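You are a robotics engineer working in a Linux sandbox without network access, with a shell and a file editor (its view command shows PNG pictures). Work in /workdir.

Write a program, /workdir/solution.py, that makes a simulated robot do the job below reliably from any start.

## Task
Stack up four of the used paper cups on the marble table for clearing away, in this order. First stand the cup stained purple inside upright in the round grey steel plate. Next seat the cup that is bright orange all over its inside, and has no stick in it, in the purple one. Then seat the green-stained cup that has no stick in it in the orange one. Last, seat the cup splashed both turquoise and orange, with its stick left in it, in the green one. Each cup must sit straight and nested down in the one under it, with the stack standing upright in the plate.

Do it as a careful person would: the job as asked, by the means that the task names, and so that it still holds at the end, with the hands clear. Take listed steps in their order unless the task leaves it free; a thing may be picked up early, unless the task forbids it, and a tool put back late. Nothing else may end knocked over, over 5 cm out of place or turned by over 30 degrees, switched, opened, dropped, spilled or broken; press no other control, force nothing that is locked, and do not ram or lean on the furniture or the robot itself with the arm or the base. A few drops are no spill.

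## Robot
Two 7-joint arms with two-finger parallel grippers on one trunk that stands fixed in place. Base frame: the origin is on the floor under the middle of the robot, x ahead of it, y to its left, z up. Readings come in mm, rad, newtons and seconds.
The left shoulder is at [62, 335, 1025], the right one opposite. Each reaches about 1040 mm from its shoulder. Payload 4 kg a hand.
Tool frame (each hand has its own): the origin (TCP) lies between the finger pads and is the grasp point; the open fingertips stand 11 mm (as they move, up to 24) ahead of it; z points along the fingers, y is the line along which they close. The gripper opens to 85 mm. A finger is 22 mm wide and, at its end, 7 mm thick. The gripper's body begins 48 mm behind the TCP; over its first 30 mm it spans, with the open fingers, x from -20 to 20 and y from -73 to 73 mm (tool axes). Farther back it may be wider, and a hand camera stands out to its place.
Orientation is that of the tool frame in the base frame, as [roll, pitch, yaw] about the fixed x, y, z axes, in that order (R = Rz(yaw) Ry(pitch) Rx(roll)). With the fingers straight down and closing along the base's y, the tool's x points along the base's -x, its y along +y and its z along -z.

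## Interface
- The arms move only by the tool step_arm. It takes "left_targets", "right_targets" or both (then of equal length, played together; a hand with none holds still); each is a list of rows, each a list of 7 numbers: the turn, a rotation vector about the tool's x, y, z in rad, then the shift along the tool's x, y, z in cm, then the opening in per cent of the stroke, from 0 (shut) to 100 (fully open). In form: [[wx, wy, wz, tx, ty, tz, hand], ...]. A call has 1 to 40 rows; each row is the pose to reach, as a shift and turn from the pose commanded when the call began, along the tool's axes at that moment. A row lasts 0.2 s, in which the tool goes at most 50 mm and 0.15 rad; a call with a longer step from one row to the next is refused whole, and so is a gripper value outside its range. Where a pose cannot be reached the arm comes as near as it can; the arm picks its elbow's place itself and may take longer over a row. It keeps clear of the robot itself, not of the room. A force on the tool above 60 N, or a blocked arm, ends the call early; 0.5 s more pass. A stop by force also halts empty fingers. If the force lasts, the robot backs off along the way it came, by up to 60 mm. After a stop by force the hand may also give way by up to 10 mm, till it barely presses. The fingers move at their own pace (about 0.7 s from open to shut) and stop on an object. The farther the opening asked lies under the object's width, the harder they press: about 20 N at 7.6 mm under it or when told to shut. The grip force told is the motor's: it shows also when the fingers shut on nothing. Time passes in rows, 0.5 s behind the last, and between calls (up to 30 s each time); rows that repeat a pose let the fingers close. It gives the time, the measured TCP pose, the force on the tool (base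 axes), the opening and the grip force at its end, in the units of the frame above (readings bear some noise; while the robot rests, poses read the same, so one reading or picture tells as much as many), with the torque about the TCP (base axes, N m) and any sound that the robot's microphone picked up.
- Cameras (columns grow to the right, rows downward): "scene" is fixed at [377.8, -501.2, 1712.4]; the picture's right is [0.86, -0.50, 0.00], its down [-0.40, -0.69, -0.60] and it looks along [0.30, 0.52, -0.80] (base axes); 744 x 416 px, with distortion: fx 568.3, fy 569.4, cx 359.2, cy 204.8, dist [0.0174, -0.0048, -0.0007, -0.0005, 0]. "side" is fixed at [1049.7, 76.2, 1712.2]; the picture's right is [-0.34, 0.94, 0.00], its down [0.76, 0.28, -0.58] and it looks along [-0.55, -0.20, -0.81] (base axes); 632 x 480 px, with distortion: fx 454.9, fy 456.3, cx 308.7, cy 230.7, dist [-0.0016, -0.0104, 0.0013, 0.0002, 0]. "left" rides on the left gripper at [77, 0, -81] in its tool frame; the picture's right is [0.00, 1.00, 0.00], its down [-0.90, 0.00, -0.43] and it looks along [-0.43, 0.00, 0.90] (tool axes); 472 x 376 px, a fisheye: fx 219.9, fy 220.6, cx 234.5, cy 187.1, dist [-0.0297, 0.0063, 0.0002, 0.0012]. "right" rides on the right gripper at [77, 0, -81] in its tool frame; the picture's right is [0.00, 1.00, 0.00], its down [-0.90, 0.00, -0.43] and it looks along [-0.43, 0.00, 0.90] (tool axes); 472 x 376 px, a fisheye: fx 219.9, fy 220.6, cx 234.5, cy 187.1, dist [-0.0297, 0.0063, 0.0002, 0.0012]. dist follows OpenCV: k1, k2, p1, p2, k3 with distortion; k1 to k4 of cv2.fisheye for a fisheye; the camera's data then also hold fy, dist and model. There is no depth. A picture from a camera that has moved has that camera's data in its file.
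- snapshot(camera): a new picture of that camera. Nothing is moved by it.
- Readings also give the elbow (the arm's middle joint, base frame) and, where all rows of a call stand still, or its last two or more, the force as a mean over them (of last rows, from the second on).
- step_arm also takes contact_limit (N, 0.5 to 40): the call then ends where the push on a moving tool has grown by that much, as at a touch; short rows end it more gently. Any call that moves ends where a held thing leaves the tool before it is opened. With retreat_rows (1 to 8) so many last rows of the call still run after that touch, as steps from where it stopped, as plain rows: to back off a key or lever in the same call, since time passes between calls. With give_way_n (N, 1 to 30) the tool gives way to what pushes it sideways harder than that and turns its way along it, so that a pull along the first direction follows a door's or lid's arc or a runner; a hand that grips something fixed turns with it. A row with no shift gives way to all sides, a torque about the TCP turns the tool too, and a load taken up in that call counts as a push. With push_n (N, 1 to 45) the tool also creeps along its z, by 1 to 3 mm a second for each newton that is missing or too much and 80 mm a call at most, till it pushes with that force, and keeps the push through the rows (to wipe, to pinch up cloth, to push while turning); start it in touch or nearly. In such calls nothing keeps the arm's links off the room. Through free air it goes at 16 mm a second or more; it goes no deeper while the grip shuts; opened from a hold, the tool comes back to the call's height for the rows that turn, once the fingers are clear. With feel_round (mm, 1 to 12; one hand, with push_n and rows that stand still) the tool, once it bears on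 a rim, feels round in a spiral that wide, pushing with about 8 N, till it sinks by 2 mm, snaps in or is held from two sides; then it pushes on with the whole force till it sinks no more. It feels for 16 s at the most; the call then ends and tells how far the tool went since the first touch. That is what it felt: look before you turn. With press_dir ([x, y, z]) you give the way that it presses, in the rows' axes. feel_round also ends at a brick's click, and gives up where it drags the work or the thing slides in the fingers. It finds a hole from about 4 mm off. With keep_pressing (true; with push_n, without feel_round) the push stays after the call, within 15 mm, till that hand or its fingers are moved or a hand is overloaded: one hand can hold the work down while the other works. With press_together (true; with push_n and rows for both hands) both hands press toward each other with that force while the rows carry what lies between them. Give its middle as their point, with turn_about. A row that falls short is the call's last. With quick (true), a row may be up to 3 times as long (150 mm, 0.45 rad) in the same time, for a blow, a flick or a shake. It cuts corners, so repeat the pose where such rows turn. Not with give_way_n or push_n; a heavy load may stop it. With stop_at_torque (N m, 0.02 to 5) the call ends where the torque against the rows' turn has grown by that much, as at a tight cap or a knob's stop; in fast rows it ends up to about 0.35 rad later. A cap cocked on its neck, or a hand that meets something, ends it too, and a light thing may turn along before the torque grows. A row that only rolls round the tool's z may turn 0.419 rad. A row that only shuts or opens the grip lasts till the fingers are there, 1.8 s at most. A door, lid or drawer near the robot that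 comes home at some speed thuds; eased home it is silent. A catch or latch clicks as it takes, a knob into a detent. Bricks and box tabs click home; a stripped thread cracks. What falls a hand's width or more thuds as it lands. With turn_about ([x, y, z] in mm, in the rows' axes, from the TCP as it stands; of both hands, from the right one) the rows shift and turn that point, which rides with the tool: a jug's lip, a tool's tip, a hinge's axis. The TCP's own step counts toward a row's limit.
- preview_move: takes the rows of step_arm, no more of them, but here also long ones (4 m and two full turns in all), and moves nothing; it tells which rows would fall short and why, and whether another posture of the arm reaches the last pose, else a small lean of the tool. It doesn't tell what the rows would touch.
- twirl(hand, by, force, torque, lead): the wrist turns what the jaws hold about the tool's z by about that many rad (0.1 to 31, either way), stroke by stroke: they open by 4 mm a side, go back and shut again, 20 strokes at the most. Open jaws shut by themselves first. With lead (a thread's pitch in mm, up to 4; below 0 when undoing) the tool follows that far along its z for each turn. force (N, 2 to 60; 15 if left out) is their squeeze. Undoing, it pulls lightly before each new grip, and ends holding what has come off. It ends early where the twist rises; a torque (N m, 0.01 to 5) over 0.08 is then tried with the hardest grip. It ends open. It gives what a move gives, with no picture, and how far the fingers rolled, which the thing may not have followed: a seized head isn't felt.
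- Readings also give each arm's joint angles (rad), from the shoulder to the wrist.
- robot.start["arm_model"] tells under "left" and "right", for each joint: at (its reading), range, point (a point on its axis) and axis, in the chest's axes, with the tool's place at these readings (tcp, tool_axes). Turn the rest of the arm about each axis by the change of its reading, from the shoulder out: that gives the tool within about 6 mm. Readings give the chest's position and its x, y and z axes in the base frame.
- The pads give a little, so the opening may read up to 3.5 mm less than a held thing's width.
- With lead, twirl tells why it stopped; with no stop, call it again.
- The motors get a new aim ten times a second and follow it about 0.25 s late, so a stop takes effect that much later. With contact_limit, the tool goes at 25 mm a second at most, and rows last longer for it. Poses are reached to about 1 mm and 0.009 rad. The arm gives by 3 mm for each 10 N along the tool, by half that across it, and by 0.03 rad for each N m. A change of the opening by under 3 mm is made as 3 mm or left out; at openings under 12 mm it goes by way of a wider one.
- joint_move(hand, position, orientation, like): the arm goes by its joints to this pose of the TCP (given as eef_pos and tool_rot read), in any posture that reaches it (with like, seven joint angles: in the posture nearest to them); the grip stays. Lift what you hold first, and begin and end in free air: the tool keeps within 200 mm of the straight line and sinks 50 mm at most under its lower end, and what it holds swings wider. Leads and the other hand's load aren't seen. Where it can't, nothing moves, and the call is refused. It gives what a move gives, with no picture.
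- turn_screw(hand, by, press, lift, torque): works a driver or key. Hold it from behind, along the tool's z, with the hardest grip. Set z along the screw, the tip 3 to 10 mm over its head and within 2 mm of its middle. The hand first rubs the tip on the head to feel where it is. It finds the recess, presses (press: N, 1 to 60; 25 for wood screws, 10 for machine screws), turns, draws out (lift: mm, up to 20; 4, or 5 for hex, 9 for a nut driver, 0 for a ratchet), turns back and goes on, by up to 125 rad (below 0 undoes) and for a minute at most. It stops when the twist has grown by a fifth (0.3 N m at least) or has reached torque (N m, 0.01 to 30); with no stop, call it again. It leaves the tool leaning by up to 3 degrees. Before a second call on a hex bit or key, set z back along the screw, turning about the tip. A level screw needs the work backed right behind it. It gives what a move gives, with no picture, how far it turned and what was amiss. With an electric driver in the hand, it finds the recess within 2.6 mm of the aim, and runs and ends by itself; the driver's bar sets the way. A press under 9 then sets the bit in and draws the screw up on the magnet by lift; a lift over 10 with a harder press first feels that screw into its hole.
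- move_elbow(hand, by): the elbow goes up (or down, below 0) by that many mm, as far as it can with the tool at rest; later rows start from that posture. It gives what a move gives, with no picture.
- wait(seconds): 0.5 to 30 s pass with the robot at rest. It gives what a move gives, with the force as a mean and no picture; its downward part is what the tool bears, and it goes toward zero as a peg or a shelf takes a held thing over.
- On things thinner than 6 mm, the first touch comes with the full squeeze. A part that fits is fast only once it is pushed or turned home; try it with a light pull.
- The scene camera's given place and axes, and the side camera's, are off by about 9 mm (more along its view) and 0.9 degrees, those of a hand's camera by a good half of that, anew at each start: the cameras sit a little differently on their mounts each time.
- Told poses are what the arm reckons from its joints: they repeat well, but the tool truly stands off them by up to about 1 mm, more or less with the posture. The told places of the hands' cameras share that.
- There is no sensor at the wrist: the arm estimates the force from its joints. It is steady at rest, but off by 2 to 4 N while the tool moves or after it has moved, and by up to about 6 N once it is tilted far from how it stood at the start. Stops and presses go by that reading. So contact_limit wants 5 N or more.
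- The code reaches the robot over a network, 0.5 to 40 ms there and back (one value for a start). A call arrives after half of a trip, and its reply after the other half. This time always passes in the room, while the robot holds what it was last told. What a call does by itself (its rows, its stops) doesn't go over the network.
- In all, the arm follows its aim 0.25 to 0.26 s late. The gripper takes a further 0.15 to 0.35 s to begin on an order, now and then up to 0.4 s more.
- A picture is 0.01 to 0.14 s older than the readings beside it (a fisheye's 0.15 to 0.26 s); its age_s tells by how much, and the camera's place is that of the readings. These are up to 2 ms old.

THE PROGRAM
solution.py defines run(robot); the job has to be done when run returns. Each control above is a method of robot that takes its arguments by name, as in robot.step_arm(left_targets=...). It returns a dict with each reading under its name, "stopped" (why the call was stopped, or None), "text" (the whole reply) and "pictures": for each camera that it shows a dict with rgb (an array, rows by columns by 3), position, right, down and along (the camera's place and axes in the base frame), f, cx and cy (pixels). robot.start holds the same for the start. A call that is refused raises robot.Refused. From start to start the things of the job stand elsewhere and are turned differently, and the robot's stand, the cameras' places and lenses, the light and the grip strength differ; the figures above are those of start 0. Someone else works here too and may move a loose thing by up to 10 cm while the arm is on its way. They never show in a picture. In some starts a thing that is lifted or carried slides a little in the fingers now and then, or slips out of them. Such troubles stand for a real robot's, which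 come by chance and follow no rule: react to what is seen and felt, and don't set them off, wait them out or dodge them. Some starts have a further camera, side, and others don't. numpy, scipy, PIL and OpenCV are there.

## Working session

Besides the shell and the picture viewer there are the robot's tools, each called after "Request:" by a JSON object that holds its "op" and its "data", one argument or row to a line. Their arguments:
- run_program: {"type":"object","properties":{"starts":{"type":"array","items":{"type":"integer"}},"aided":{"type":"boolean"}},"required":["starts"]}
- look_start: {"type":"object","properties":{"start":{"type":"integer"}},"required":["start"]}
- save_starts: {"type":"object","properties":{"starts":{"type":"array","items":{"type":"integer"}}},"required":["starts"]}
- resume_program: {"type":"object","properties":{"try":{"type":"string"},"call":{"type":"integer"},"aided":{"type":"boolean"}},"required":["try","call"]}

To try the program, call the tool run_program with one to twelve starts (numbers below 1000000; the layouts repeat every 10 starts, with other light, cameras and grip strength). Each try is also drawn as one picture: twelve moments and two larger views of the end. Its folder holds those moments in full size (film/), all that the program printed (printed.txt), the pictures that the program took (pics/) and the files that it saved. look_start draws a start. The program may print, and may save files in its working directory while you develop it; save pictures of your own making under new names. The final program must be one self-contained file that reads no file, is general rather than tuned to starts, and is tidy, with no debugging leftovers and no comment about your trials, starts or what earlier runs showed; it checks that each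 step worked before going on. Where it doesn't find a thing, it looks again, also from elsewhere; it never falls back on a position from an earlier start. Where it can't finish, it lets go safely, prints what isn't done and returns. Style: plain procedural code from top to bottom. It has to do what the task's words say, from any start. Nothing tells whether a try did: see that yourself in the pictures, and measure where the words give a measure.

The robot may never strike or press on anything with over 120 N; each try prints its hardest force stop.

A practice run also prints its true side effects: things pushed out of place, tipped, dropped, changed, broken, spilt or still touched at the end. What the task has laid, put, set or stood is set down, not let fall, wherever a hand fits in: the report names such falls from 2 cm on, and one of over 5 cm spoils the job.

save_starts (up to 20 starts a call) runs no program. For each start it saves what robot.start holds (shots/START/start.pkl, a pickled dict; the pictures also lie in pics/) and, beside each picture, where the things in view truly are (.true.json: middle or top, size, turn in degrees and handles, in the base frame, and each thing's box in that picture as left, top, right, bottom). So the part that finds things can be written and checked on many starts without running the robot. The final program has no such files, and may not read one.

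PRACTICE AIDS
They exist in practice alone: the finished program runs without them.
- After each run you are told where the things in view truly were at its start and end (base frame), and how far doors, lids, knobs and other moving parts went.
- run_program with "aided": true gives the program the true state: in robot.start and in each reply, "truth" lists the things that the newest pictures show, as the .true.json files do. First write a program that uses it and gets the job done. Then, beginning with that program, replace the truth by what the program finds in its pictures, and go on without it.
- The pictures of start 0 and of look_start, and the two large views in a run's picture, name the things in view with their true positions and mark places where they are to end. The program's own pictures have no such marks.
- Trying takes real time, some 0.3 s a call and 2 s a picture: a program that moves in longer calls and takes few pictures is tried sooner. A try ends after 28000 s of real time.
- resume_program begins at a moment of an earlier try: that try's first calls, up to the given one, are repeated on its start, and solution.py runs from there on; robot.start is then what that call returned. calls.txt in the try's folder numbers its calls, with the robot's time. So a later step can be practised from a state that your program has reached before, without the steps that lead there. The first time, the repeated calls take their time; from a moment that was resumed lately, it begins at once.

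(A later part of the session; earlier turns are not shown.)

View /workdir/view/scene0.png

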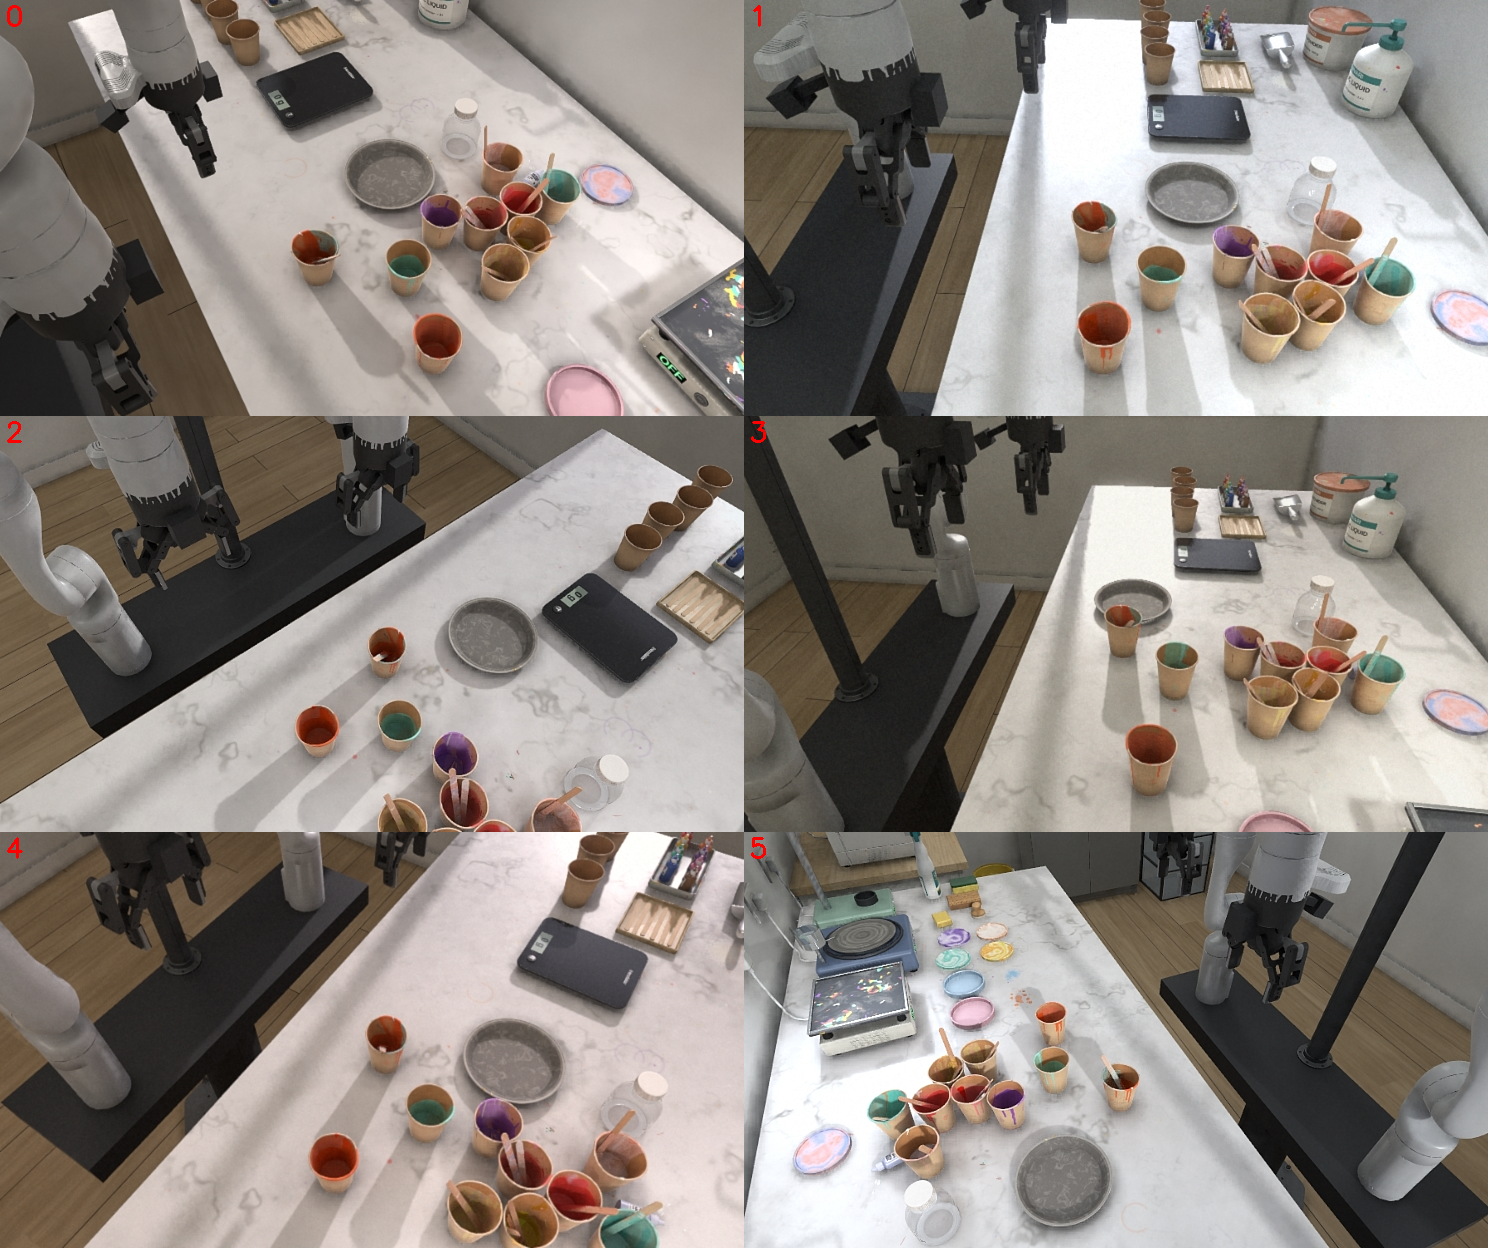

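View /workdir/view/scene6.png

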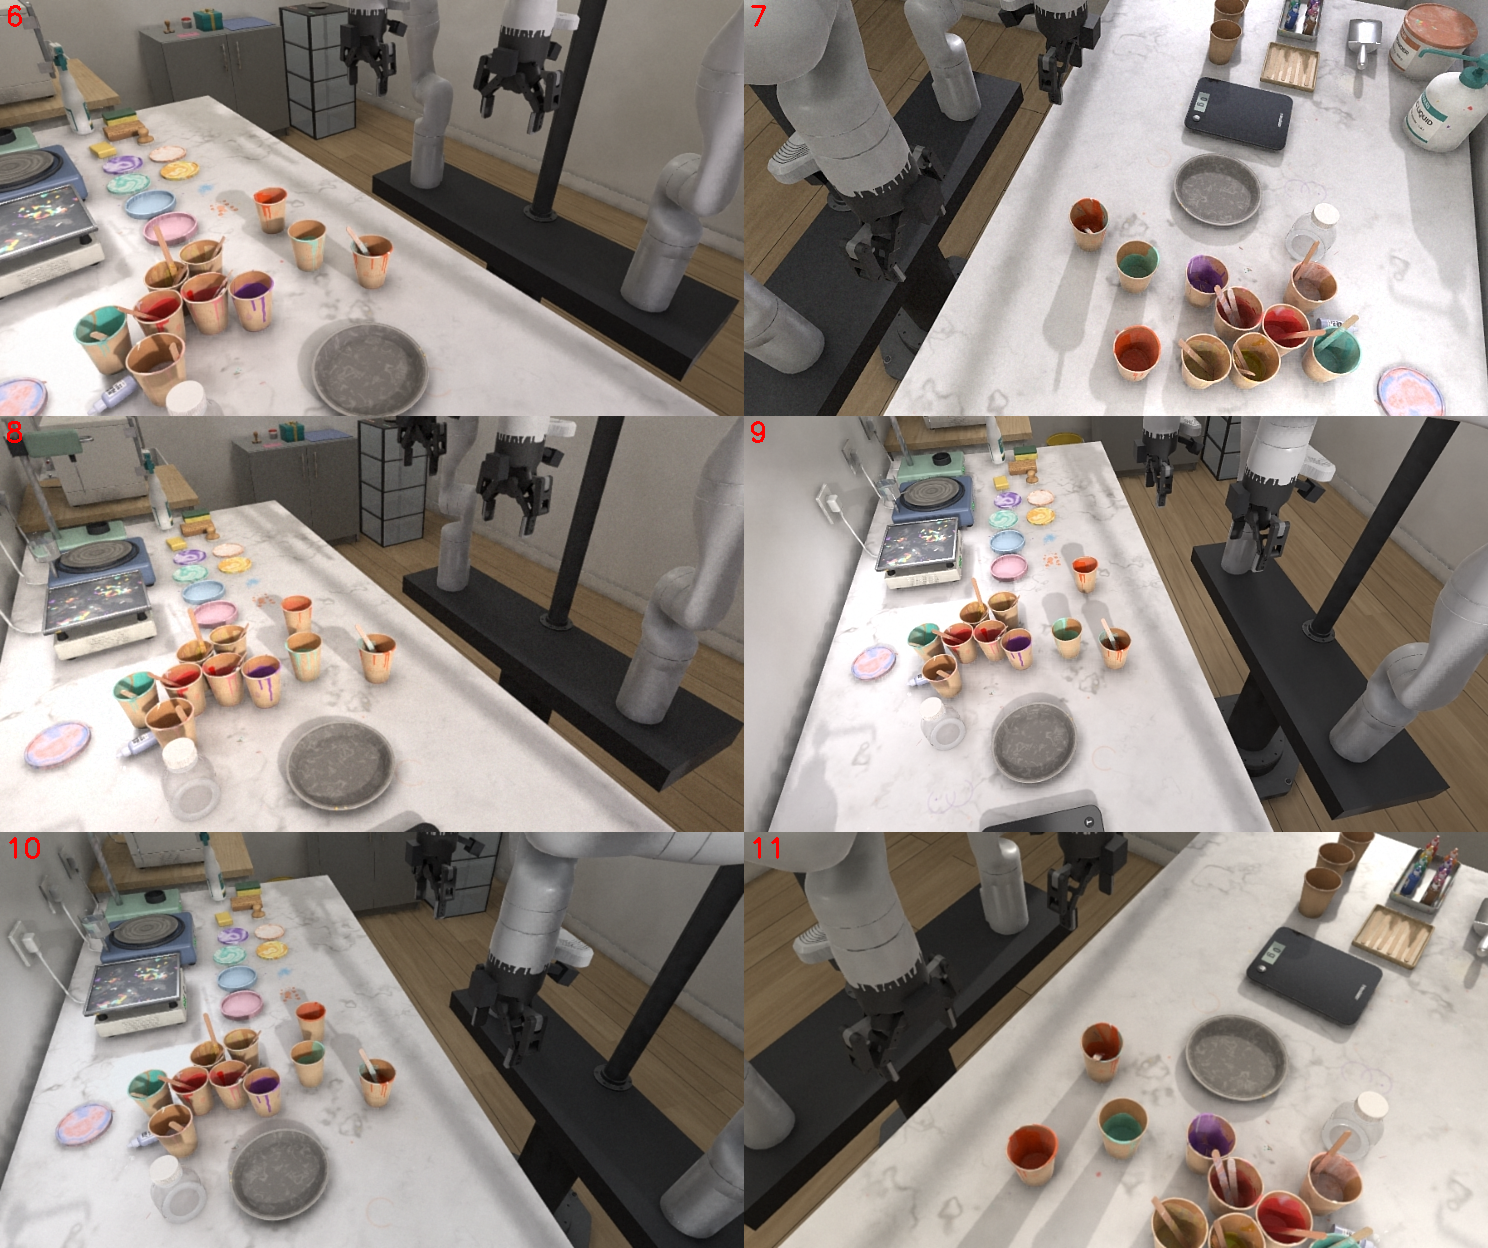

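```bash
cd /workdir && cat > common.py <<'EOF'
import pickle, json, numpy as np, cv2
def load(i): return pickle.load(open(f'/workdir/shots/{i}/start.pkl','rb'))
def truth(i):
    s=load(i); seen={}
    for c in s['pictures']:
        for t in json.load(open(f'/workdir/shots/{i}/pics/000_{c}.true.json'))['things']:
            seen.setdefault(t['name'],t)
    return seen
def project(pic,P):
    P=np.asarray(P,float); d=P-np.asarray(pic['position'])
    x=d@np.asarray(pic['right']); y=d@np.asarray(pic['down']); z=d@np.asarray(pic['along'])
    k=pic['dist']
    if pic['model']=='fisheye':
        r=np.hypot(x,y); th=np.arctan2(r,z); t2=th*th
        s=th*(1+t2*(k[0]+t2*(k[1]+t2*(k[2]+t2*k[3]))))/np.maximum(r,1e-9)
        u,v=x*s,y*s
    else:
        a,b=x/z,y/z; r2=a*a+b*b; s=1+r2*(k[0]+r2*(k[1]+r2*k[4]))
        u=a*s+2*k[2]*a*b+k[3]*(r2+2*a*a); v=b*s+k[2]*(r2+2*b*b)+2*k[3]*a*b
    return np.stack([pic['cx']+pic['f']*u,pic['cy']+pic['fy']*v],-1)
def ortho(pic,x0,x1,y0,y1,z,res=1.0):
    xs=np.arange(x1,x0,-res); ys=np.arange(y1,y0,-res)
    X,Y=np.meshgrid(xs,ys,indexing='ij')
    uv=project(pic,np.stack([X,Y,np.full_like(X,z)],-1)).astype(np.float32)
    return cv2.remap(pic['rgb'],uv[...,0],uv[...,1],cv2.INTER_CUBIC)
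EOF
python3 -c "
from common import *
ims=[]
for i,c in [(0,'scene'),(2,'scene'),(4,'scene'),(11,'scene'),(7,'scene'),(0,'side'),(14,'scene'),(18,'scene'),(6,'side'),(9,'side'),(10,'side'),(17,'side')]:
    s=load(i); t=truth(i); p=s['pictures'][c]
    u,v=project(p,np.array(t['purple-stained paper cup']['centre'])+[0,0,30])
    im=cv2.getRectSubPix(p['rgb'],(120,120),(float(u),float(v)))
    ims.append(cv2.resize(im,(360,360),interpolation=cv2.INTER_CUBIC)[:,:,::-1])
cv2.imwrite('view/a.png',np.vstack([np.hstack(ims[j:j+4]) for j in (0,4,8)]))
ims=[]
for i,c in [(0,'scene'),(2,'scene'),(4,'scene'),(11,'scene'),(7,'scene'),(0,'side'),(14,'scene'),(18,'scene'),(6,'side'),(9,'side'),(10,'side'),(17,'side')]:
    s=load(i); t=truth(i); p=s['pictures'][c]
    u,v=project(p,np.array(t['two-tone paper cup']['centre'])+[0,0,20])
    im=cv2.getRectSubPix(p['rgb'],(90,90),(float(u),float(v)))
    ims.append(cv2.resize(im,(360,360),interpolation=cv2.INTER_CUBIC)[:,:,::-1])
cv2.imwrite('view/b.png',np.vstack([np.hstack(ims[j:j+4]) for j in (0,4,8)]))
"
python3 -c "
from common import *
for i in (0,11,12,13):
    for n,t in truth(i).items(): print(i,t)
"
```

```text
0 {'name': 'purple-stained paper cup', 'centre': [793.0, -83.0, 892.0], 'size': [72.0, 73.0, 83.0], 'yaw': -90.0, 'tilt': 0, 'foot_top_z': [850.0, 933.0], 'box': [420, 194, 463, 250]}
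0 {'name': 'steel plate', 'centre': [793.0, 78.0, 861.0], 'size': [178.0, 178.0, 19.0], 'yaw': -4.0, 'tilt': 1, 'foot_top_z': [849.0, 872.0], 'box': [344, 139, 435, 209]}
0 {'name': 'orange-stained paper cup', 'centre': [655.0, -268.0, 892.0], 'size': [73.0, 73.0, 83.0], 'yaw': 133.0, 'tilt': 0, 'foot_top_z': [850.0, 933.0], 'box': [413, 313, 463, 374]}
0 {'name': 'cup purple', 'top': [793.0, -84.0, 856.0], 'size': [34.0, 34.0], 'yaw': -90.0}
0 {'name': 'mint-stained paper cup', 'centre': [691.0, -134.0, 892.0], 'size': [75.0, 75.0, 83.0], 'yaw': 114.0, 'tilt': 0, 'foot_top_z': [850.0, 933.0], 'box': [386, 239, 432, 297]}
0 {'name': 'cup orange', 'top': [655.0, -268.0, 856.0], 'size': [34.0, 34.0], 'yaw': 133.0}
0 {'name': 'two-tone paper cup', 'centre': [570.0, -40.0, 892.0], 'size': [75.0, 74.0, 83.0], 'yaw': -90.0, 'tilt': 0, 'foot_top_z': [850.0, 933.0], 'box': [290, 230, 339, 286]}
0 {'name': 'cup front', 'top': [691.0, -134.0, 857.0], 'size': [34.0, 34.0], 'yaw': 114.0}
0 {'name': 'mint-stained stirring stick', 'centre': [572.0, -55.0, 910.0], 'size': [121.0, 10.0, 2.0], 'yaw': -60.0, 'tilt': 55, 'foot_top_z': [860.0, 959.0], 'box': [308, 254, 341, 264]}
0 {'name': 'scale tare button', 'centre': [694.0, 315.0, 869.0], 'handles': [[694.0, 315.0, 871.0]], 'moves': 'slides', 'axis': [0.0, 0.0, -1.0], 'now': -0.0, 'shut_open': [0.0, 2.0], 'box': [285, 112, 295, 118]}
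11 {'name': 'purple-stained paper cup', 'centre': [743.0, 17.0, 892.0], 'size': [72.0, 73.0, 83.0], 'yaw': -90.0, 'tilt': 0, 'foot_top_z': [850.0, 933.0], 'box': [442, 281, 493, 344]}
11 {'name': 'steel plate', 'centre': [698.0, 211.0, 860.0], 'size': [178.0, 178.0, 19.0], 'yaw': -24.0, 'tilt': 0, 'foot_top_z': [850.0, 869.0], 'box': [441, 182, 546, 269]}
11 {'name': 'orange-stained paper cup', 'centre': [543.0, -146.0, 892.0], 'size': [73.0, 73.0, 83.0], 'yaw': 88.0, 'tilt': 0, 'foot_top_z': [850.0, 933.0], 'box': [261, 292, 314, 354]}
11 {'name': 'cup purple', 'top': [743.0, 16.0, 856.0], 'size': [34.0, 34.0], 'yaw': -90.0}
11 {'name': 'mint-stained paper cup', 'centre': [625.0, -35.0, 892.0], 'size': [75.0, 75.0, 83.0], 'yaw': -160.0, 'tilt': 0, 'foot_top_z': [850.0, 933.0], 'box': [353, 265, 405, 328]}
11 {'name': 'cup orange', 'top': [543.0, -146.0, 856.0], 'size': [34.0, 34.0], 'yaw': 88.0}
11 {'name': 'two-tone paper cup', 'centre': [520.0, 60.0, 892.0], 'size': [75.0, 74.0, 83.0], 'yaw': -90.0, 'tilt': 0, 'foot_top_z': [850.0, 933.0], 'box': [336, 190, 380, 251]}
11 {'name': 'cup front', 'top': [625.0, -35.0, 857.0], 'size': [34.0, 34.0], 'yaw': -160.0}
11 {'name': 'mint-stained stirring stick', 'centre': [522.0, 45.0, 910.0], 'size': [121.0, 10.0, 2.0], 'yaw': -60.0, 'tilt': 55, 'foot_top_z': [860.0, 959.0], 'box': [348, 221, 358, 230]}
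11 {'name': 'cream-stained stirring stick', 'centre': [759.0, -115.0, 903.0], 'size': [111.0, 10.0, 2.0], 'yaw': 179.0, 'tilt': 53, 'foot_top_z': [858.0, 949.0], 'box': [407, 364, 446, 420]}
11 {'name': 'cream-stained paper cup', 'centre': [771.0, -120.0, 892.0], 'size': [74.0, 77.0, 83.0], 'yaw': -90.0, 'tilt': 0, 'foot_top_z': [850.0, 933.0], 'box': [406, 366, 464, 421]}
11 {'name': 'scale tare button', 'centre': [644.0, 415.0, 869.0], 'handles': [[644.0, 415.0, 871.0]], 'moves': 'slides', 'axis': [0.0, 0.0, -1.0], 'now': -0.0, 'shut_open': [0.0, 2.0], 'box': [512, 133, 522, 141]}
11 {'name': 'marbled stirring stick', 'centre': [791.0, -24.0, 906.0], 'size': [119.0, 10.0, 2.0], 'yaw': 157.0, 'tilt': 56, 'foot_top_z': [856.0, 956.0], 'box': [468, 318, 491, 375]}
12 {'name': 'purple-stained paper cup', 'centre': [693.0, 17.0, 892.0], 'size': [72.0, 73.0, 83.0], 'yaw': -90.0, 'tilt': 0, 'foot_top_z': [850.0, 933.0], 'box': [477, 236, 526, 300]}
12 {'name': 'steel plate', 'centre': [552.0, 270.0, 860.0], 'size': [178.0, 178.0, 19.0], 'yaw': -9.0, 'tilt': 0, 'foot_top_z': [850.0, 869.0], 'box': [367, 159, 454, 212]}
12 {'name': 'orange-stained paper cup', 'centre': [516.0, -130.0, 892.0], 'size': [73.0, 73.0, 83.0], 'yaw': 51.0, 'tilt': 0, 'foot_top_z': [850.0, 933.0], 'box': [357, 298, 411, 370]}
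12 {'name': 'cup purple', 'top': [693.0, 16.0, 856.0], 'size': [34.0, 34.0], 'yaw': -90.0}
12 {'name': 'mint-stained paper cup', 'centre': [595.0, -16.0, 892.0], 'size': [75.0, 75.0, 83.0], 'yaw': -90.0, 'tilt': 0, 'foot_top_z': [850.0, 933.0], 'box': [414, 246, 464, 311]}
12 {'name': 'cup orange', 'top': [516.0, -130.0, 856.0], 'size': [34.0, 34.0], 'yaw': 51.0}
12 {'name': 'two-tone paper cup', 'centre': [470.0, 60.0, 892.0], 'size': [75.0, 74.0, 83.0], 'yaw': -90.0, 'tilt': 0, 'foot_top_z': [850.0, 933.0], 'box': [339, 210, 384, 271]}
12 {'name': 'cup front', 'top': [594.0, -16.0, 857.0], 'size': [34.0, 34.0], 'yaw': -90.0}
12 {'name': 'mint-stained stirring stick', 'centre': [472.0, 45.0, 910.0], 'size': [121.0, 10.0, 2.0], 'yaw': -60.0, 'tilt': 55, 'foot_top_z': [860.0, 959.0], 'box': [361, 233, 375, 240]}
12 {'name': 'scale tare button', 'centre': [594.0, 415.0, 869.0], 'handles': [[594.0, 415.0, 871.0]], 'moves': 'slides', 'axis': [0.0, 0.0, -1.0], 'now': -0.0, 'shut_open': [0.0, 2.0], 'box': [425, 143, 434, 148]}
12 {'name': 'marbled stirring stick', 'centre': [741.0, -24.0, 906.0], 'size': [119.0, 10.0, 2.0], 'yaw': 157.0, 'tilt': 56, 'foot_top_z': [856.0, 956.0], 'box': [516, 255, 538, 288]}
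12 {'name': 'white-tipped stirring stick', 'centre': [754.0, -16.0, 896.0], 'size': [94.0, 10.0, 2.0], 'yaw': 142.0, 'tilt': 55, 'foot_top_z': [856.0, 935.0], 'box': [527, 260, 544, 290]}
13 {'name': 'purple-stained paper cup', 'centre': [743.0, 17.0, 892.0], 'size': [72.0, 73.0, 83.0], 'yaw': -90.0, 'tilt': 0, 'foot_top_z': [850.0, 933.0], 'box': [193, 318, 248, 392]}
13 {'name': 'steel plate', 'centre': [528.0, 226.0, 860.0], 'size': [178.0, 178.0, 19.0], 'yaw': 157.0, 'tilt': 0, 'foot_top_z': [850.0, 869.0], 'box': [372, 312, 491, 404]}
13 {'name': 'orange-stained paper cup', 'centre': [587.0, -245.0, 892.0], 'size': [73.0, 73.0, 83.0], 'yaw': 164.0, 'tilt': 0, 'foot_top_z': [850.0, 933.0], 'box': [178, 209, 221, 264]}
13 {'name': 'cup purple', 'top': [743.0, 16.0, 856.0], 'size': [34.0, 34.0], 'yaw': -90.0}
13 {'name': 'mint-stained paper cup', 'centre': [623.0, -47.0, 892.0], 'size': [75.0, 75.0, 83.0], 'yaw': -1.0, 'tilt': 0, 'foot_top_z': [850.0, 933.0], 'box': [232, 260, 280, 324]}
13 {'name': 'cup orange', 'top': [587.0, -245.0, 856.0], 'size': [34.0, 34.0], 'yaw': 164.0}
13 {'name': 'two-tone paper cup', 'centre': [520.0, 60.0, 892.0], 'size': [75.0, 74.0, 83.0], 'yaw': -90.0, 'tilt': 0, 'foot_top_z': [850.0, 933.0], 'box': [325, 257, 375, 320]}
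13 {'name': 'cup front', 'top': [623.0, -47.0, 857.0], 'size': [34.0, 34.0], 'yaw': -1.0}
13 {'name': 'mint-stained stirring stick', 'centre': [522.0, 45.0, 910.0], 'size': [121.0, 10.0, 2.0], 'yaw': -60.0, 'tilt': 55, 'foot_top_z': [860.0, 959.0], 'box': [318, 252, 351, 284]}
13 {'name': 'scale tare button', 'centre': [644.0, 415.0, 869.0], 'handles': [[644.0, 415.0, 871.0]], 'moves': 'slides', 'axis': [0.0, 0.0, -1.0], 'now': -0.0, 'shut_open': [0.0, 2.0]}
13 {'name': 'cream-stained stirring stick', 'centre': [759.0, -115.0, 903.0], 'size': [111.0, 10.0, 2.0], 'yaw': 179.0, 'tilt': 53, 'foot_top_z': [858.0, 949.0], 'box': [156, 281, 176, 317]}
```

View /workdir/view/a.png

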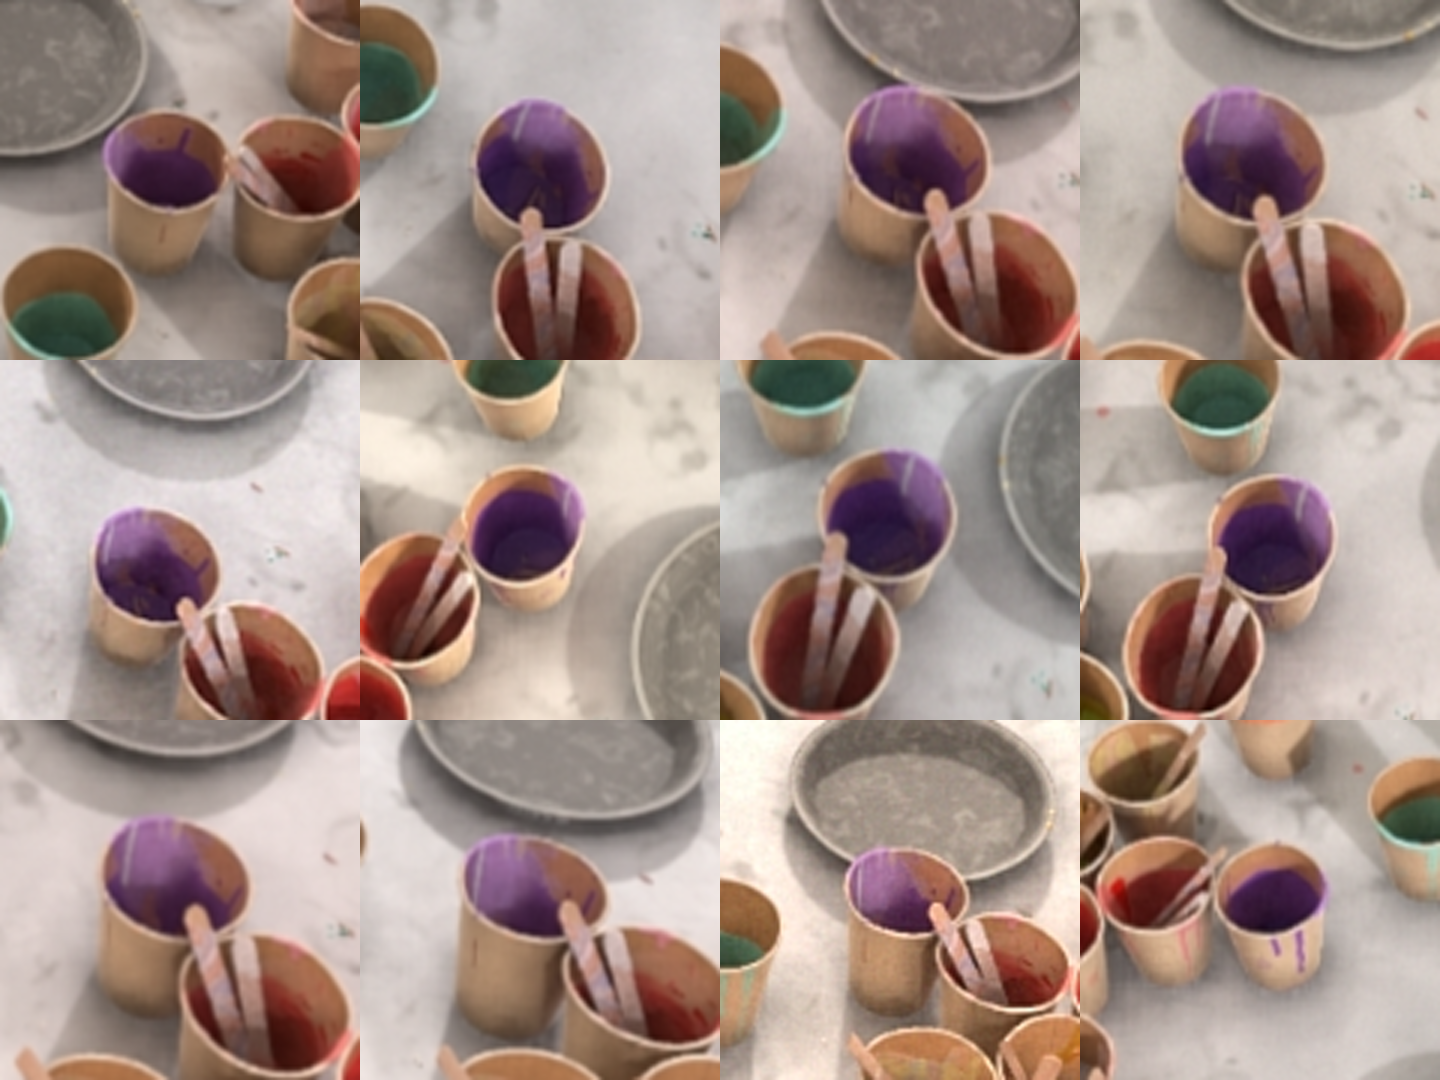

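View /workdir/view/b.png

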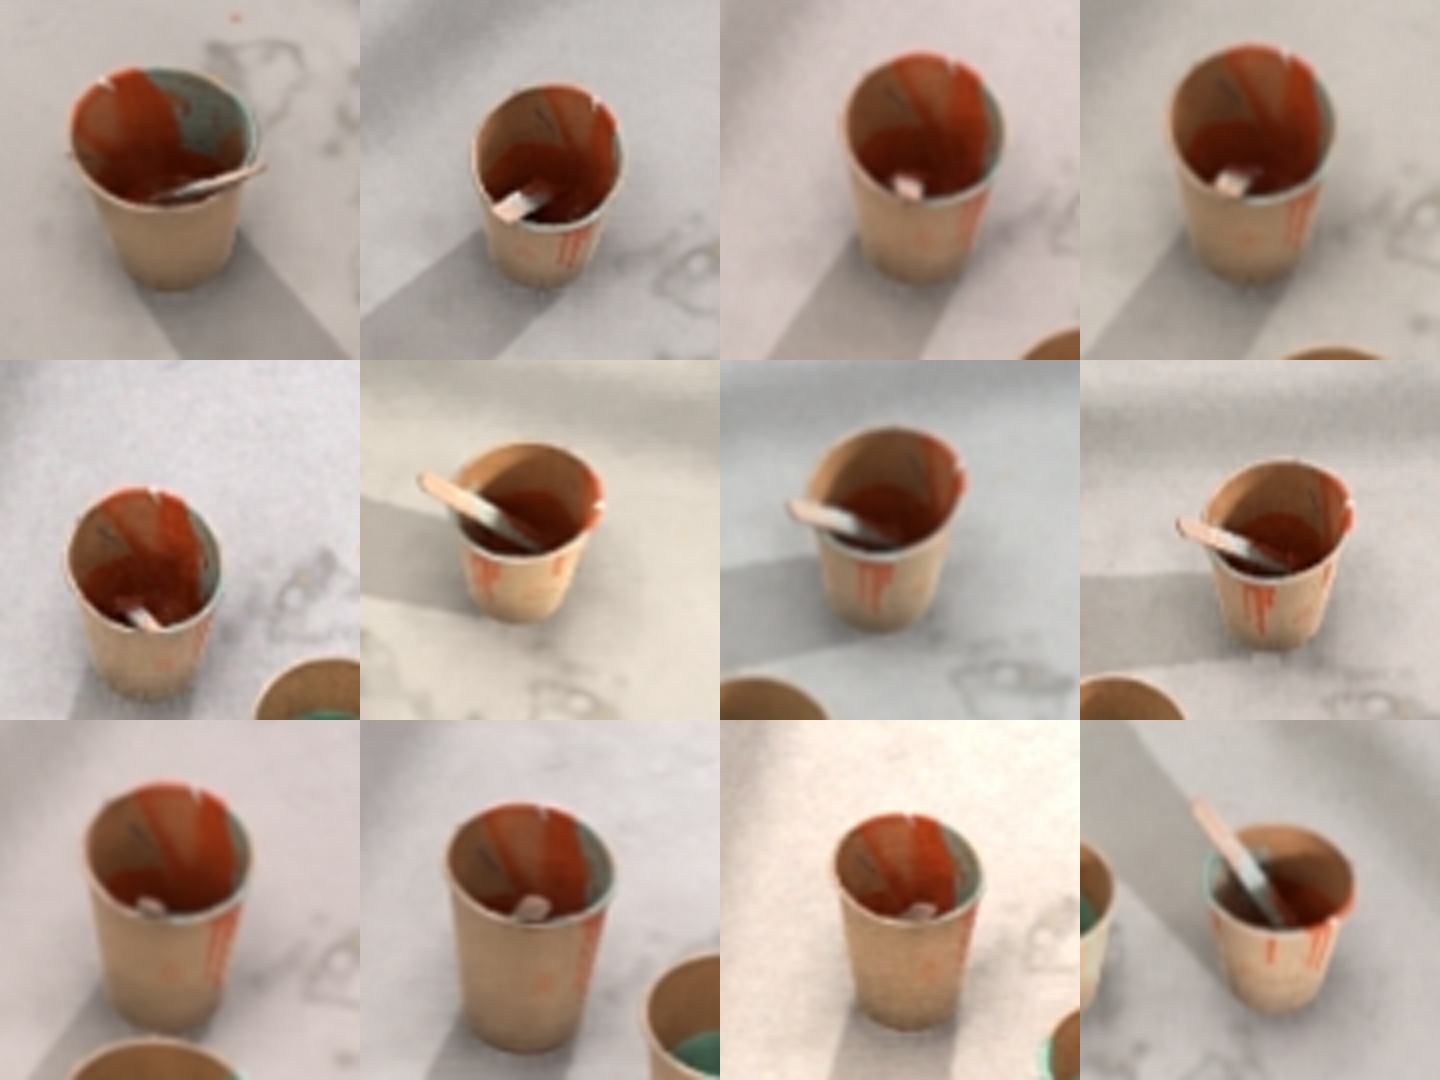

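```bash
cd /workdir && python3 -c "
from common import *
from scipy.spatial.transform import Rotation as Rot
ims=[]
for i,c,h in [(1,'scene','right'),(3,'scene','right'),(9,'scene','left')]:
    s=load(i); p=s['pictures'][c]
    T=np.array(s[h+'_eef_pos']); R=Rot.from_euler('xyz',s[h+'_tool_rot']).as_matrix()
    u,v=project(p,T+R@[0,0,-80]); u=round(u); v=round(v)
    im=cv2.getRectSubPix(p['rgb'],(201,221),(float(u),float(v)))
    im=(255*(im/255.)**0.55).astype(np.uint8)
    im=cv2.resize(im,None,fx=3,fy=3,interpolation=cv2.INTER_CUBIC)[:,:,::-1].copy()
    for x in range(-80,81,40):
        for z in range(-160,1,40):
            q=(project(p,T+R@[x,0,z])-[u-100,v-110])*3+1
            cv2.circle(im,(int(q[0]),int(q[1])),2,(0,0,255),-1)
            if z==0 or x==80: cv2.putText(im,f'{x},{z}',(int(q[0]),int(q[1])),0,0.4,(0,255,255),1)
    ims.append(im)
cv2.imwrite('view/a.png',np.hstack(ims))
"

```

```text
(no output)
```

View /workdir/view/a.png

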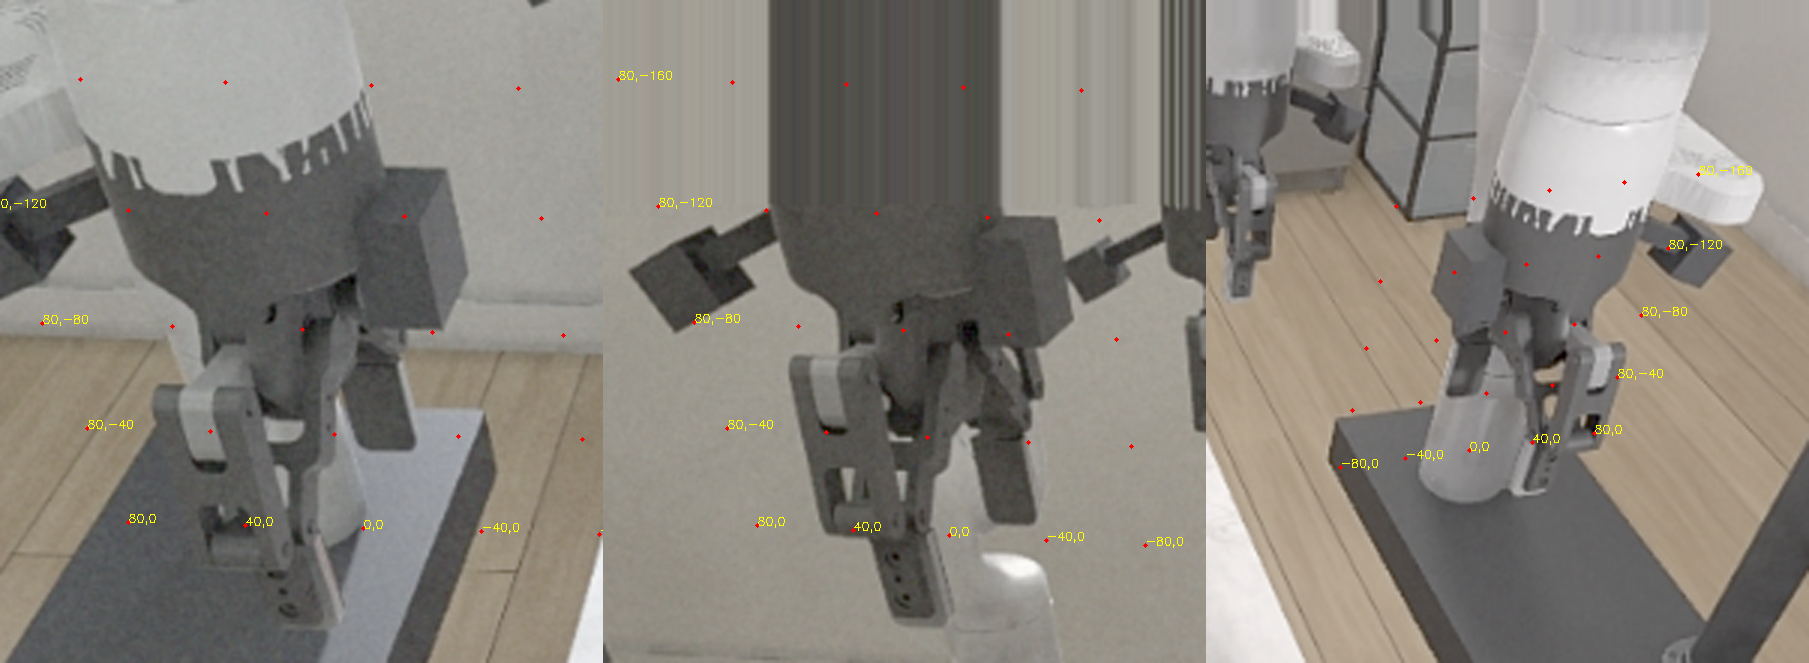

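```bash
cd /workdir && cat > solution.py <<'EOF'
import numpy as np, pickle, time
from scipy.spatial.transform import Rotation as Rot

SH = np.array([62., 335., 1025.])
S = {}
LOG = []

def note(r, tag=''):
    S['r'] = r
    for t in r.get('truth', []) or []:
        if isinstance(t, dict): S.setdefault('T', {})[t['name']] = t
    print(tag, r['time_s'], r['left_eef_pos'], r['left_tool_rot'], 'F', r['left_wrist_force'], 'op', r['left_opening'], r['left_grasp_force'], r['stopped'], list(r['pictures']))
    return r

def pose(hand):
    r = S['r']
    return np.array(r[hand + '_eef_pos']), Rot.from_euler('xyz', r[hand + '_tool_rot']).as_matrix()

def frame(psi, th):
    h = np.array([np.cos(psi), np.sin(psi), 0]); up = np.array([0, 0, 1.])
    z = np.sin(th) * h - np.cos(th) * up; x = np.cos(th) * h + np.sin(th) * up
    return np.column_stack([x, np.cross(z, x), z])

def move(robot, way, op, hand='left', step=35., tag='', **kw):
    p0, R0 = pose(hand); rows = []; p, R = p0, R0
    for p1, R1 in way:
        p1 = np.asarray(p1, float)
        w = Rot.from_matrix(R.T @ R1).as_rotvec()
        n = int(max(1, np.ceil(np.linalg.norm(p1 - p) / step), np.ceil(np.linalg.norm(w) / 0.13)))
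        for k in range(1, n + 1):
            Rk = R @ Rot.from_rotvec(w * k / n).as_matrix()
            rows.append([*Rot.from_matrix(R0.T @ Rk).as_rotvec(), *(R0.T @ (p + (p1 - p) * k / n - p0) / 10), op / 0.85])
        p, R = p1, R1
    rows = [[float(v) for v in r] for r in rows]
    return note(robot.step_arm(**{hand + '_targets': rows}, **kw), tag)

def aim(p):
    d = p - SH; psi = np.arctan2(d[1], d[0])
    for th in np.radians(np.arange(20, 60, 1)):
        R = frame(psi, th)
        if np.linalg.norm(p - 310 * R[:, 2] - SH) < 715: break
    return psi, th

def snap(robot, tag, cams=('left',)):
    for c in cams:
        r = robot.snapshot(camera=c)
        for t in r.get('truth', []) or []:
            S.setdefault('T', {})[t['name']] = t
        LOG.append((tag, c, r))
    for n in NAMES:
        t = S['T'][n]; print('      ', tag, n, t['centre'], t['tilt'], t['yaw'], t['foot_top_z'])

NAMES = ['purple-stained paper cup', 'orange-stained paper cup', 'mint-stained paper cup', 'two-tone paper cup']

def run(robot):
    print(type(robot.start['truth']), robot.start['truth'])
    note(robot.start)
    p, R = pose('right')
    r = move(robot, [([250, -520, 1230], R)], 85, hand='right')
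    print(r['text'])
    p, R = pose('left')
    R1 = frame(-0.4, 0.45)
    r = note(robot.joint_move(hand='left', position=[560, 60, 1130], orientation=[float(a) for a in Rot.from_matrix(R1).as_euler('xyz')]), 'jm')
    print(r['text'])
    snap(robot, 'over', ('left', 'scene'))
    up = np.array([0, 0, 1.])
    plate = np.array(S['T']['steel plate']['centre'])
    for k, n in enumerate(NAMES):
        c = np.array(S['T'][n]['centre']); c[2] = 933 + 3
        g = np.array([plate[0], plate[1], 933 + 3 + 3 + 9 * k])
        ps, th = aim(c + 60 * up); ps2, th2 = aim(g + 100 * up); th = max(th, th2)
        print(n, np.degrees([ps, ps2, th]))
        R = frame(ps, th); R2 = frame(ps2, th)
        move(robot, [(c + 110 * up, R), (c + 60 * up, R)], 85, tag='above')
        snap(robot, 'above%d' % k)
        move(robot, [(c, R)], 85, step=15, tag='down')
        snap(robot, 'down%d' % k)
        for op in (76, 72, 68):
            move(robot, [(c, R), (c, R)], op, tag='close')
        snap(robot, 'held%d' % k)
        back = -np.array([np.cos(ps), np.sin(ps), 0]) * (22 if k == 0 else 0)
        hi = g[2] + 100
        if k == 0: move(robot, [(c + 5 * up, R), (c + 8 * up + back, R)], 68, step=8, tag='out')
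        move(robot, [([c[0] + back[0], c[1] + back[1], hi], R)], 68, step=20, tag='lift')
        snap(robot, 'lift%d' % k)
        move(robot, [([g[0], g[1], hi], R2)], 68, step=25, tag='carry')
        snap(robot, 'carry%d' % k)
        move(robot, [(g + (12 if k else 2) * up, R2)], 68, step=15, tag='lower')
        snap(robot, 'low%d' % k)
        move(robot, [(g + (12 if k else 2) * up, R2)] * 3, 85, tag='open')
        snap(robot, 'open%d' % k)
        move(robot, [(g + 80 * up, R2)], 85, step=20, tag='up')
        snap(robot, 'up%d' % k, ('left', 'scene'))
    pickle.dump(LOG, open('log.pkl', 'wb'))
EOF
```

```text
(no output)
```

Request:
{"op": "run_program", "data": {
  "starts": [0],
  "aided": true
}}

```text
start 0: the program ran to its end; ended at 83 s after 81 calls; force stops 0; side effects: none; picture: runs/002_start0/film.png
truly, at the start (base frame, mm): purple-stained paper cup middle [793.0, -83.0, 892.0], turned -90.0 degrees; steel plate middle [793.0, 78.0, 861.0], turned -4.0 degrees; orange-stained paper cup middle [655.0, -268.0, 892.0], turned 133.0 degrees; cup purple top [793.0, -84.0, 856.0], turned -90.0 degrees; mint-stained paper cup middle [691.0, -134.0, 892.0], turned 114.0 degrees; cup orange top [655.0, -268.0, 856.0], turned 133.0 degrees; two-tone paper cup middle [570.0, -40.0, 892.0], turned -90.0 degrees; cup front top [691.0, -134.0, 857.0], turned 114.0 degrees; mint-stained stirring stick middle [572.0, -55.0, 910.0], turned -60.0 degrees; scale tare button middle [694.0, 315.0, 869.0], slid to -0.0 (shut 0.0, open 2.0)
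truly, at the end (base frame, mm): purple-stained paper cup middle [796.0, 77.0, 896.0], turned -76.0 degrees; steel plate middle [793.0, 78.0, 861.0], turned -4.0 degrees; orange-stained paper cup middle [795.0, 77.0, 920.0], turned 162.0 degrees; cup purple top [796.0, 77.0, 860.0], turned -76.0 degrees; mint-stained paper cup middle [616.0, -163.0, 892.0], turned 112.0 degrees; cup orange top [796.0, 77.0, 885.0], turned 162.0 degrees; two-tone paper cup middle [796.0, 78.0, 953.0], turned -74.0 degrees; cup front top [616.0, -163.0, 857.0], turned 112.0 degrees; mint-stained stirring stick middle [801.0, 64.0, 971.0], turned -45.0 degrees; clear bottle cap middle [960.0, 78.0, 957.0], turned -90.0 degrees; peach-stained stirring stick middle [942.0, -13.0, 930.0], turned 78.0 degrees; clear bottle middle [960.0, 78.0, 906.0], turned -90.0 degrees; marbled stirring stick middle [841.0, -124.0, 906.0], turned 157.0 degrees; white-tipped stirring stick middle [854.0, -116.0, 896.0], turned 142.0 degrees; peach-stained paper cup middle [962.0, -40.0, 892.0], turned -90.0 degrees; pink-stained paper cup middle [853.0, -124.0, 892.0], turned -90.0 degrees
truly, parts that move: scale tare button slides from 0 (shut) to 2 (open) mm: -0 at the start, -0 to -0 on the way, -0 at the end
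      held3 purple-stained paper cup [796.0, 80.0, 896.0] 1 -79.0 [853.0, 938.0]
       held3 orange-stained paper cup [795.0, 80.0, 920.0] 1 159.0 [877.0, 962.0]
       held3 mint-stained paper cup [616.0, -163.0, 892.0] 0 112.0 [850.0, 933.0]
       held3 two-tone paper cup [570.0, -40.0, 892.0] 0 -90.0 [850.0, 933.0]
lift 74.6 [570.4, -39.3, 1066.4] [3.136, -0.454, -0.635] F [0.8, -0.1, -0.7] op 70.0 3.2 None []
       lift3 purple-stained paper cup [796.0, 80.0, 896.0] 1 -79.0 [853.0, 938.0]
       lift3 orange-stained paper cup [795.0, 80.0, 920.0] 1 159.0 [877.0, 962.0]
       lift3 mint-stained paper cup [616.0, -163.0, 892.0] 0 112.0 [850.0, 933.0]
       lift3 two-tone paper cup [571.0, -40.0, 1022.0] 0 -90.0 [980.0, 1064.0]
carry 77.3 [793.0, 77.0, 1065.1] [3.135, -0.45, -0.34] F [0.4, 1.1, 0.2] op 70.0 3.4 None []
       carry3 purple-stained paper cup [796.0, 80.0, 896.0] 1 -79.0 [853.0, 938.0]
       carry3 orange-stained paper cup [795.0, 80.0, 920.0] 1 159.0 [877.0, 962.0]
       carry3 mint-stained paper cup [616.0, -163.0, 892.0] 0 112.0 [850.0, 933.0]
       carry3 two-tone paper cup [793.0, 77.0, 1021.0] 0 -73.0 [979.0, 1063.0]
lower 79.6 [793.1, 78.1, 980.6] [-3.138, -0.457, -0.335] F [-0.9, -0.6, 2.1] op 70.0 2.7 stopped in row 6 (left hand): the held thing left the tool; the commanded pose is now the measured one []
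       low3 purple-stained paper cup [796.0, 77.0, 895.0] 1 -76.0 [853.0, 938.0]
       low3 orange-stained paper cup [795.0, 77.0, 920.0] 1 162.0 [877.0, 962.0]
       low3 mint-stained paper cup [616.0, -163.0, 892.0] 0 112.0 [850.0, 933.0]
       low3 two-tone paper cup [796.0, 78.0, 953.0] 3 -73.0 [909.0, 997.0]
open 80.8 [792.6, 78.2, 977.5] [-3.138, -0.457, -0.335] F [1.7, -1.2, 0.6] op 85.3 0.1 None []
       open3 purple-stained paper cup [796.0, 77.0, 896.0] 1 -76.0 [853.0, 938.0]
       open3 orange-stained paper cup [795.0, 77.0, 920.0] 1 162.0 [877.0, 962.0]
       open3 mint-stained paper cup [616.0, -163.0, 892.0] 0 112.0 [850.0, 933.0]
       open3 two-tone paper cup [796.0, 78.0, 953.0] 3 -74.0 [909.0, 997.0]
up 82.9 [793.9, 78.0, 1045.7] [3.14, -0.454, -0.342] F [0.9, 0.5, 0.8] op 85.3 0.1 None []
       up3 purple-stained paper cup [796.0, 77.0, 896.0] 1 -76.0 [853.0, 938.0]
       up3 orange-stained paper cup [795.0, 77.0, 920.0] 1 162.0 [877.0, 962.0]
       up3 mint-stained paper cup [616.0, -163.0, 892.0] 0 112.0 [850.0, 933.0]
       up3 two-tone paper cup [796.0, 78.0, 953.0] 3 -74.0 [909.0, 997.0]
```

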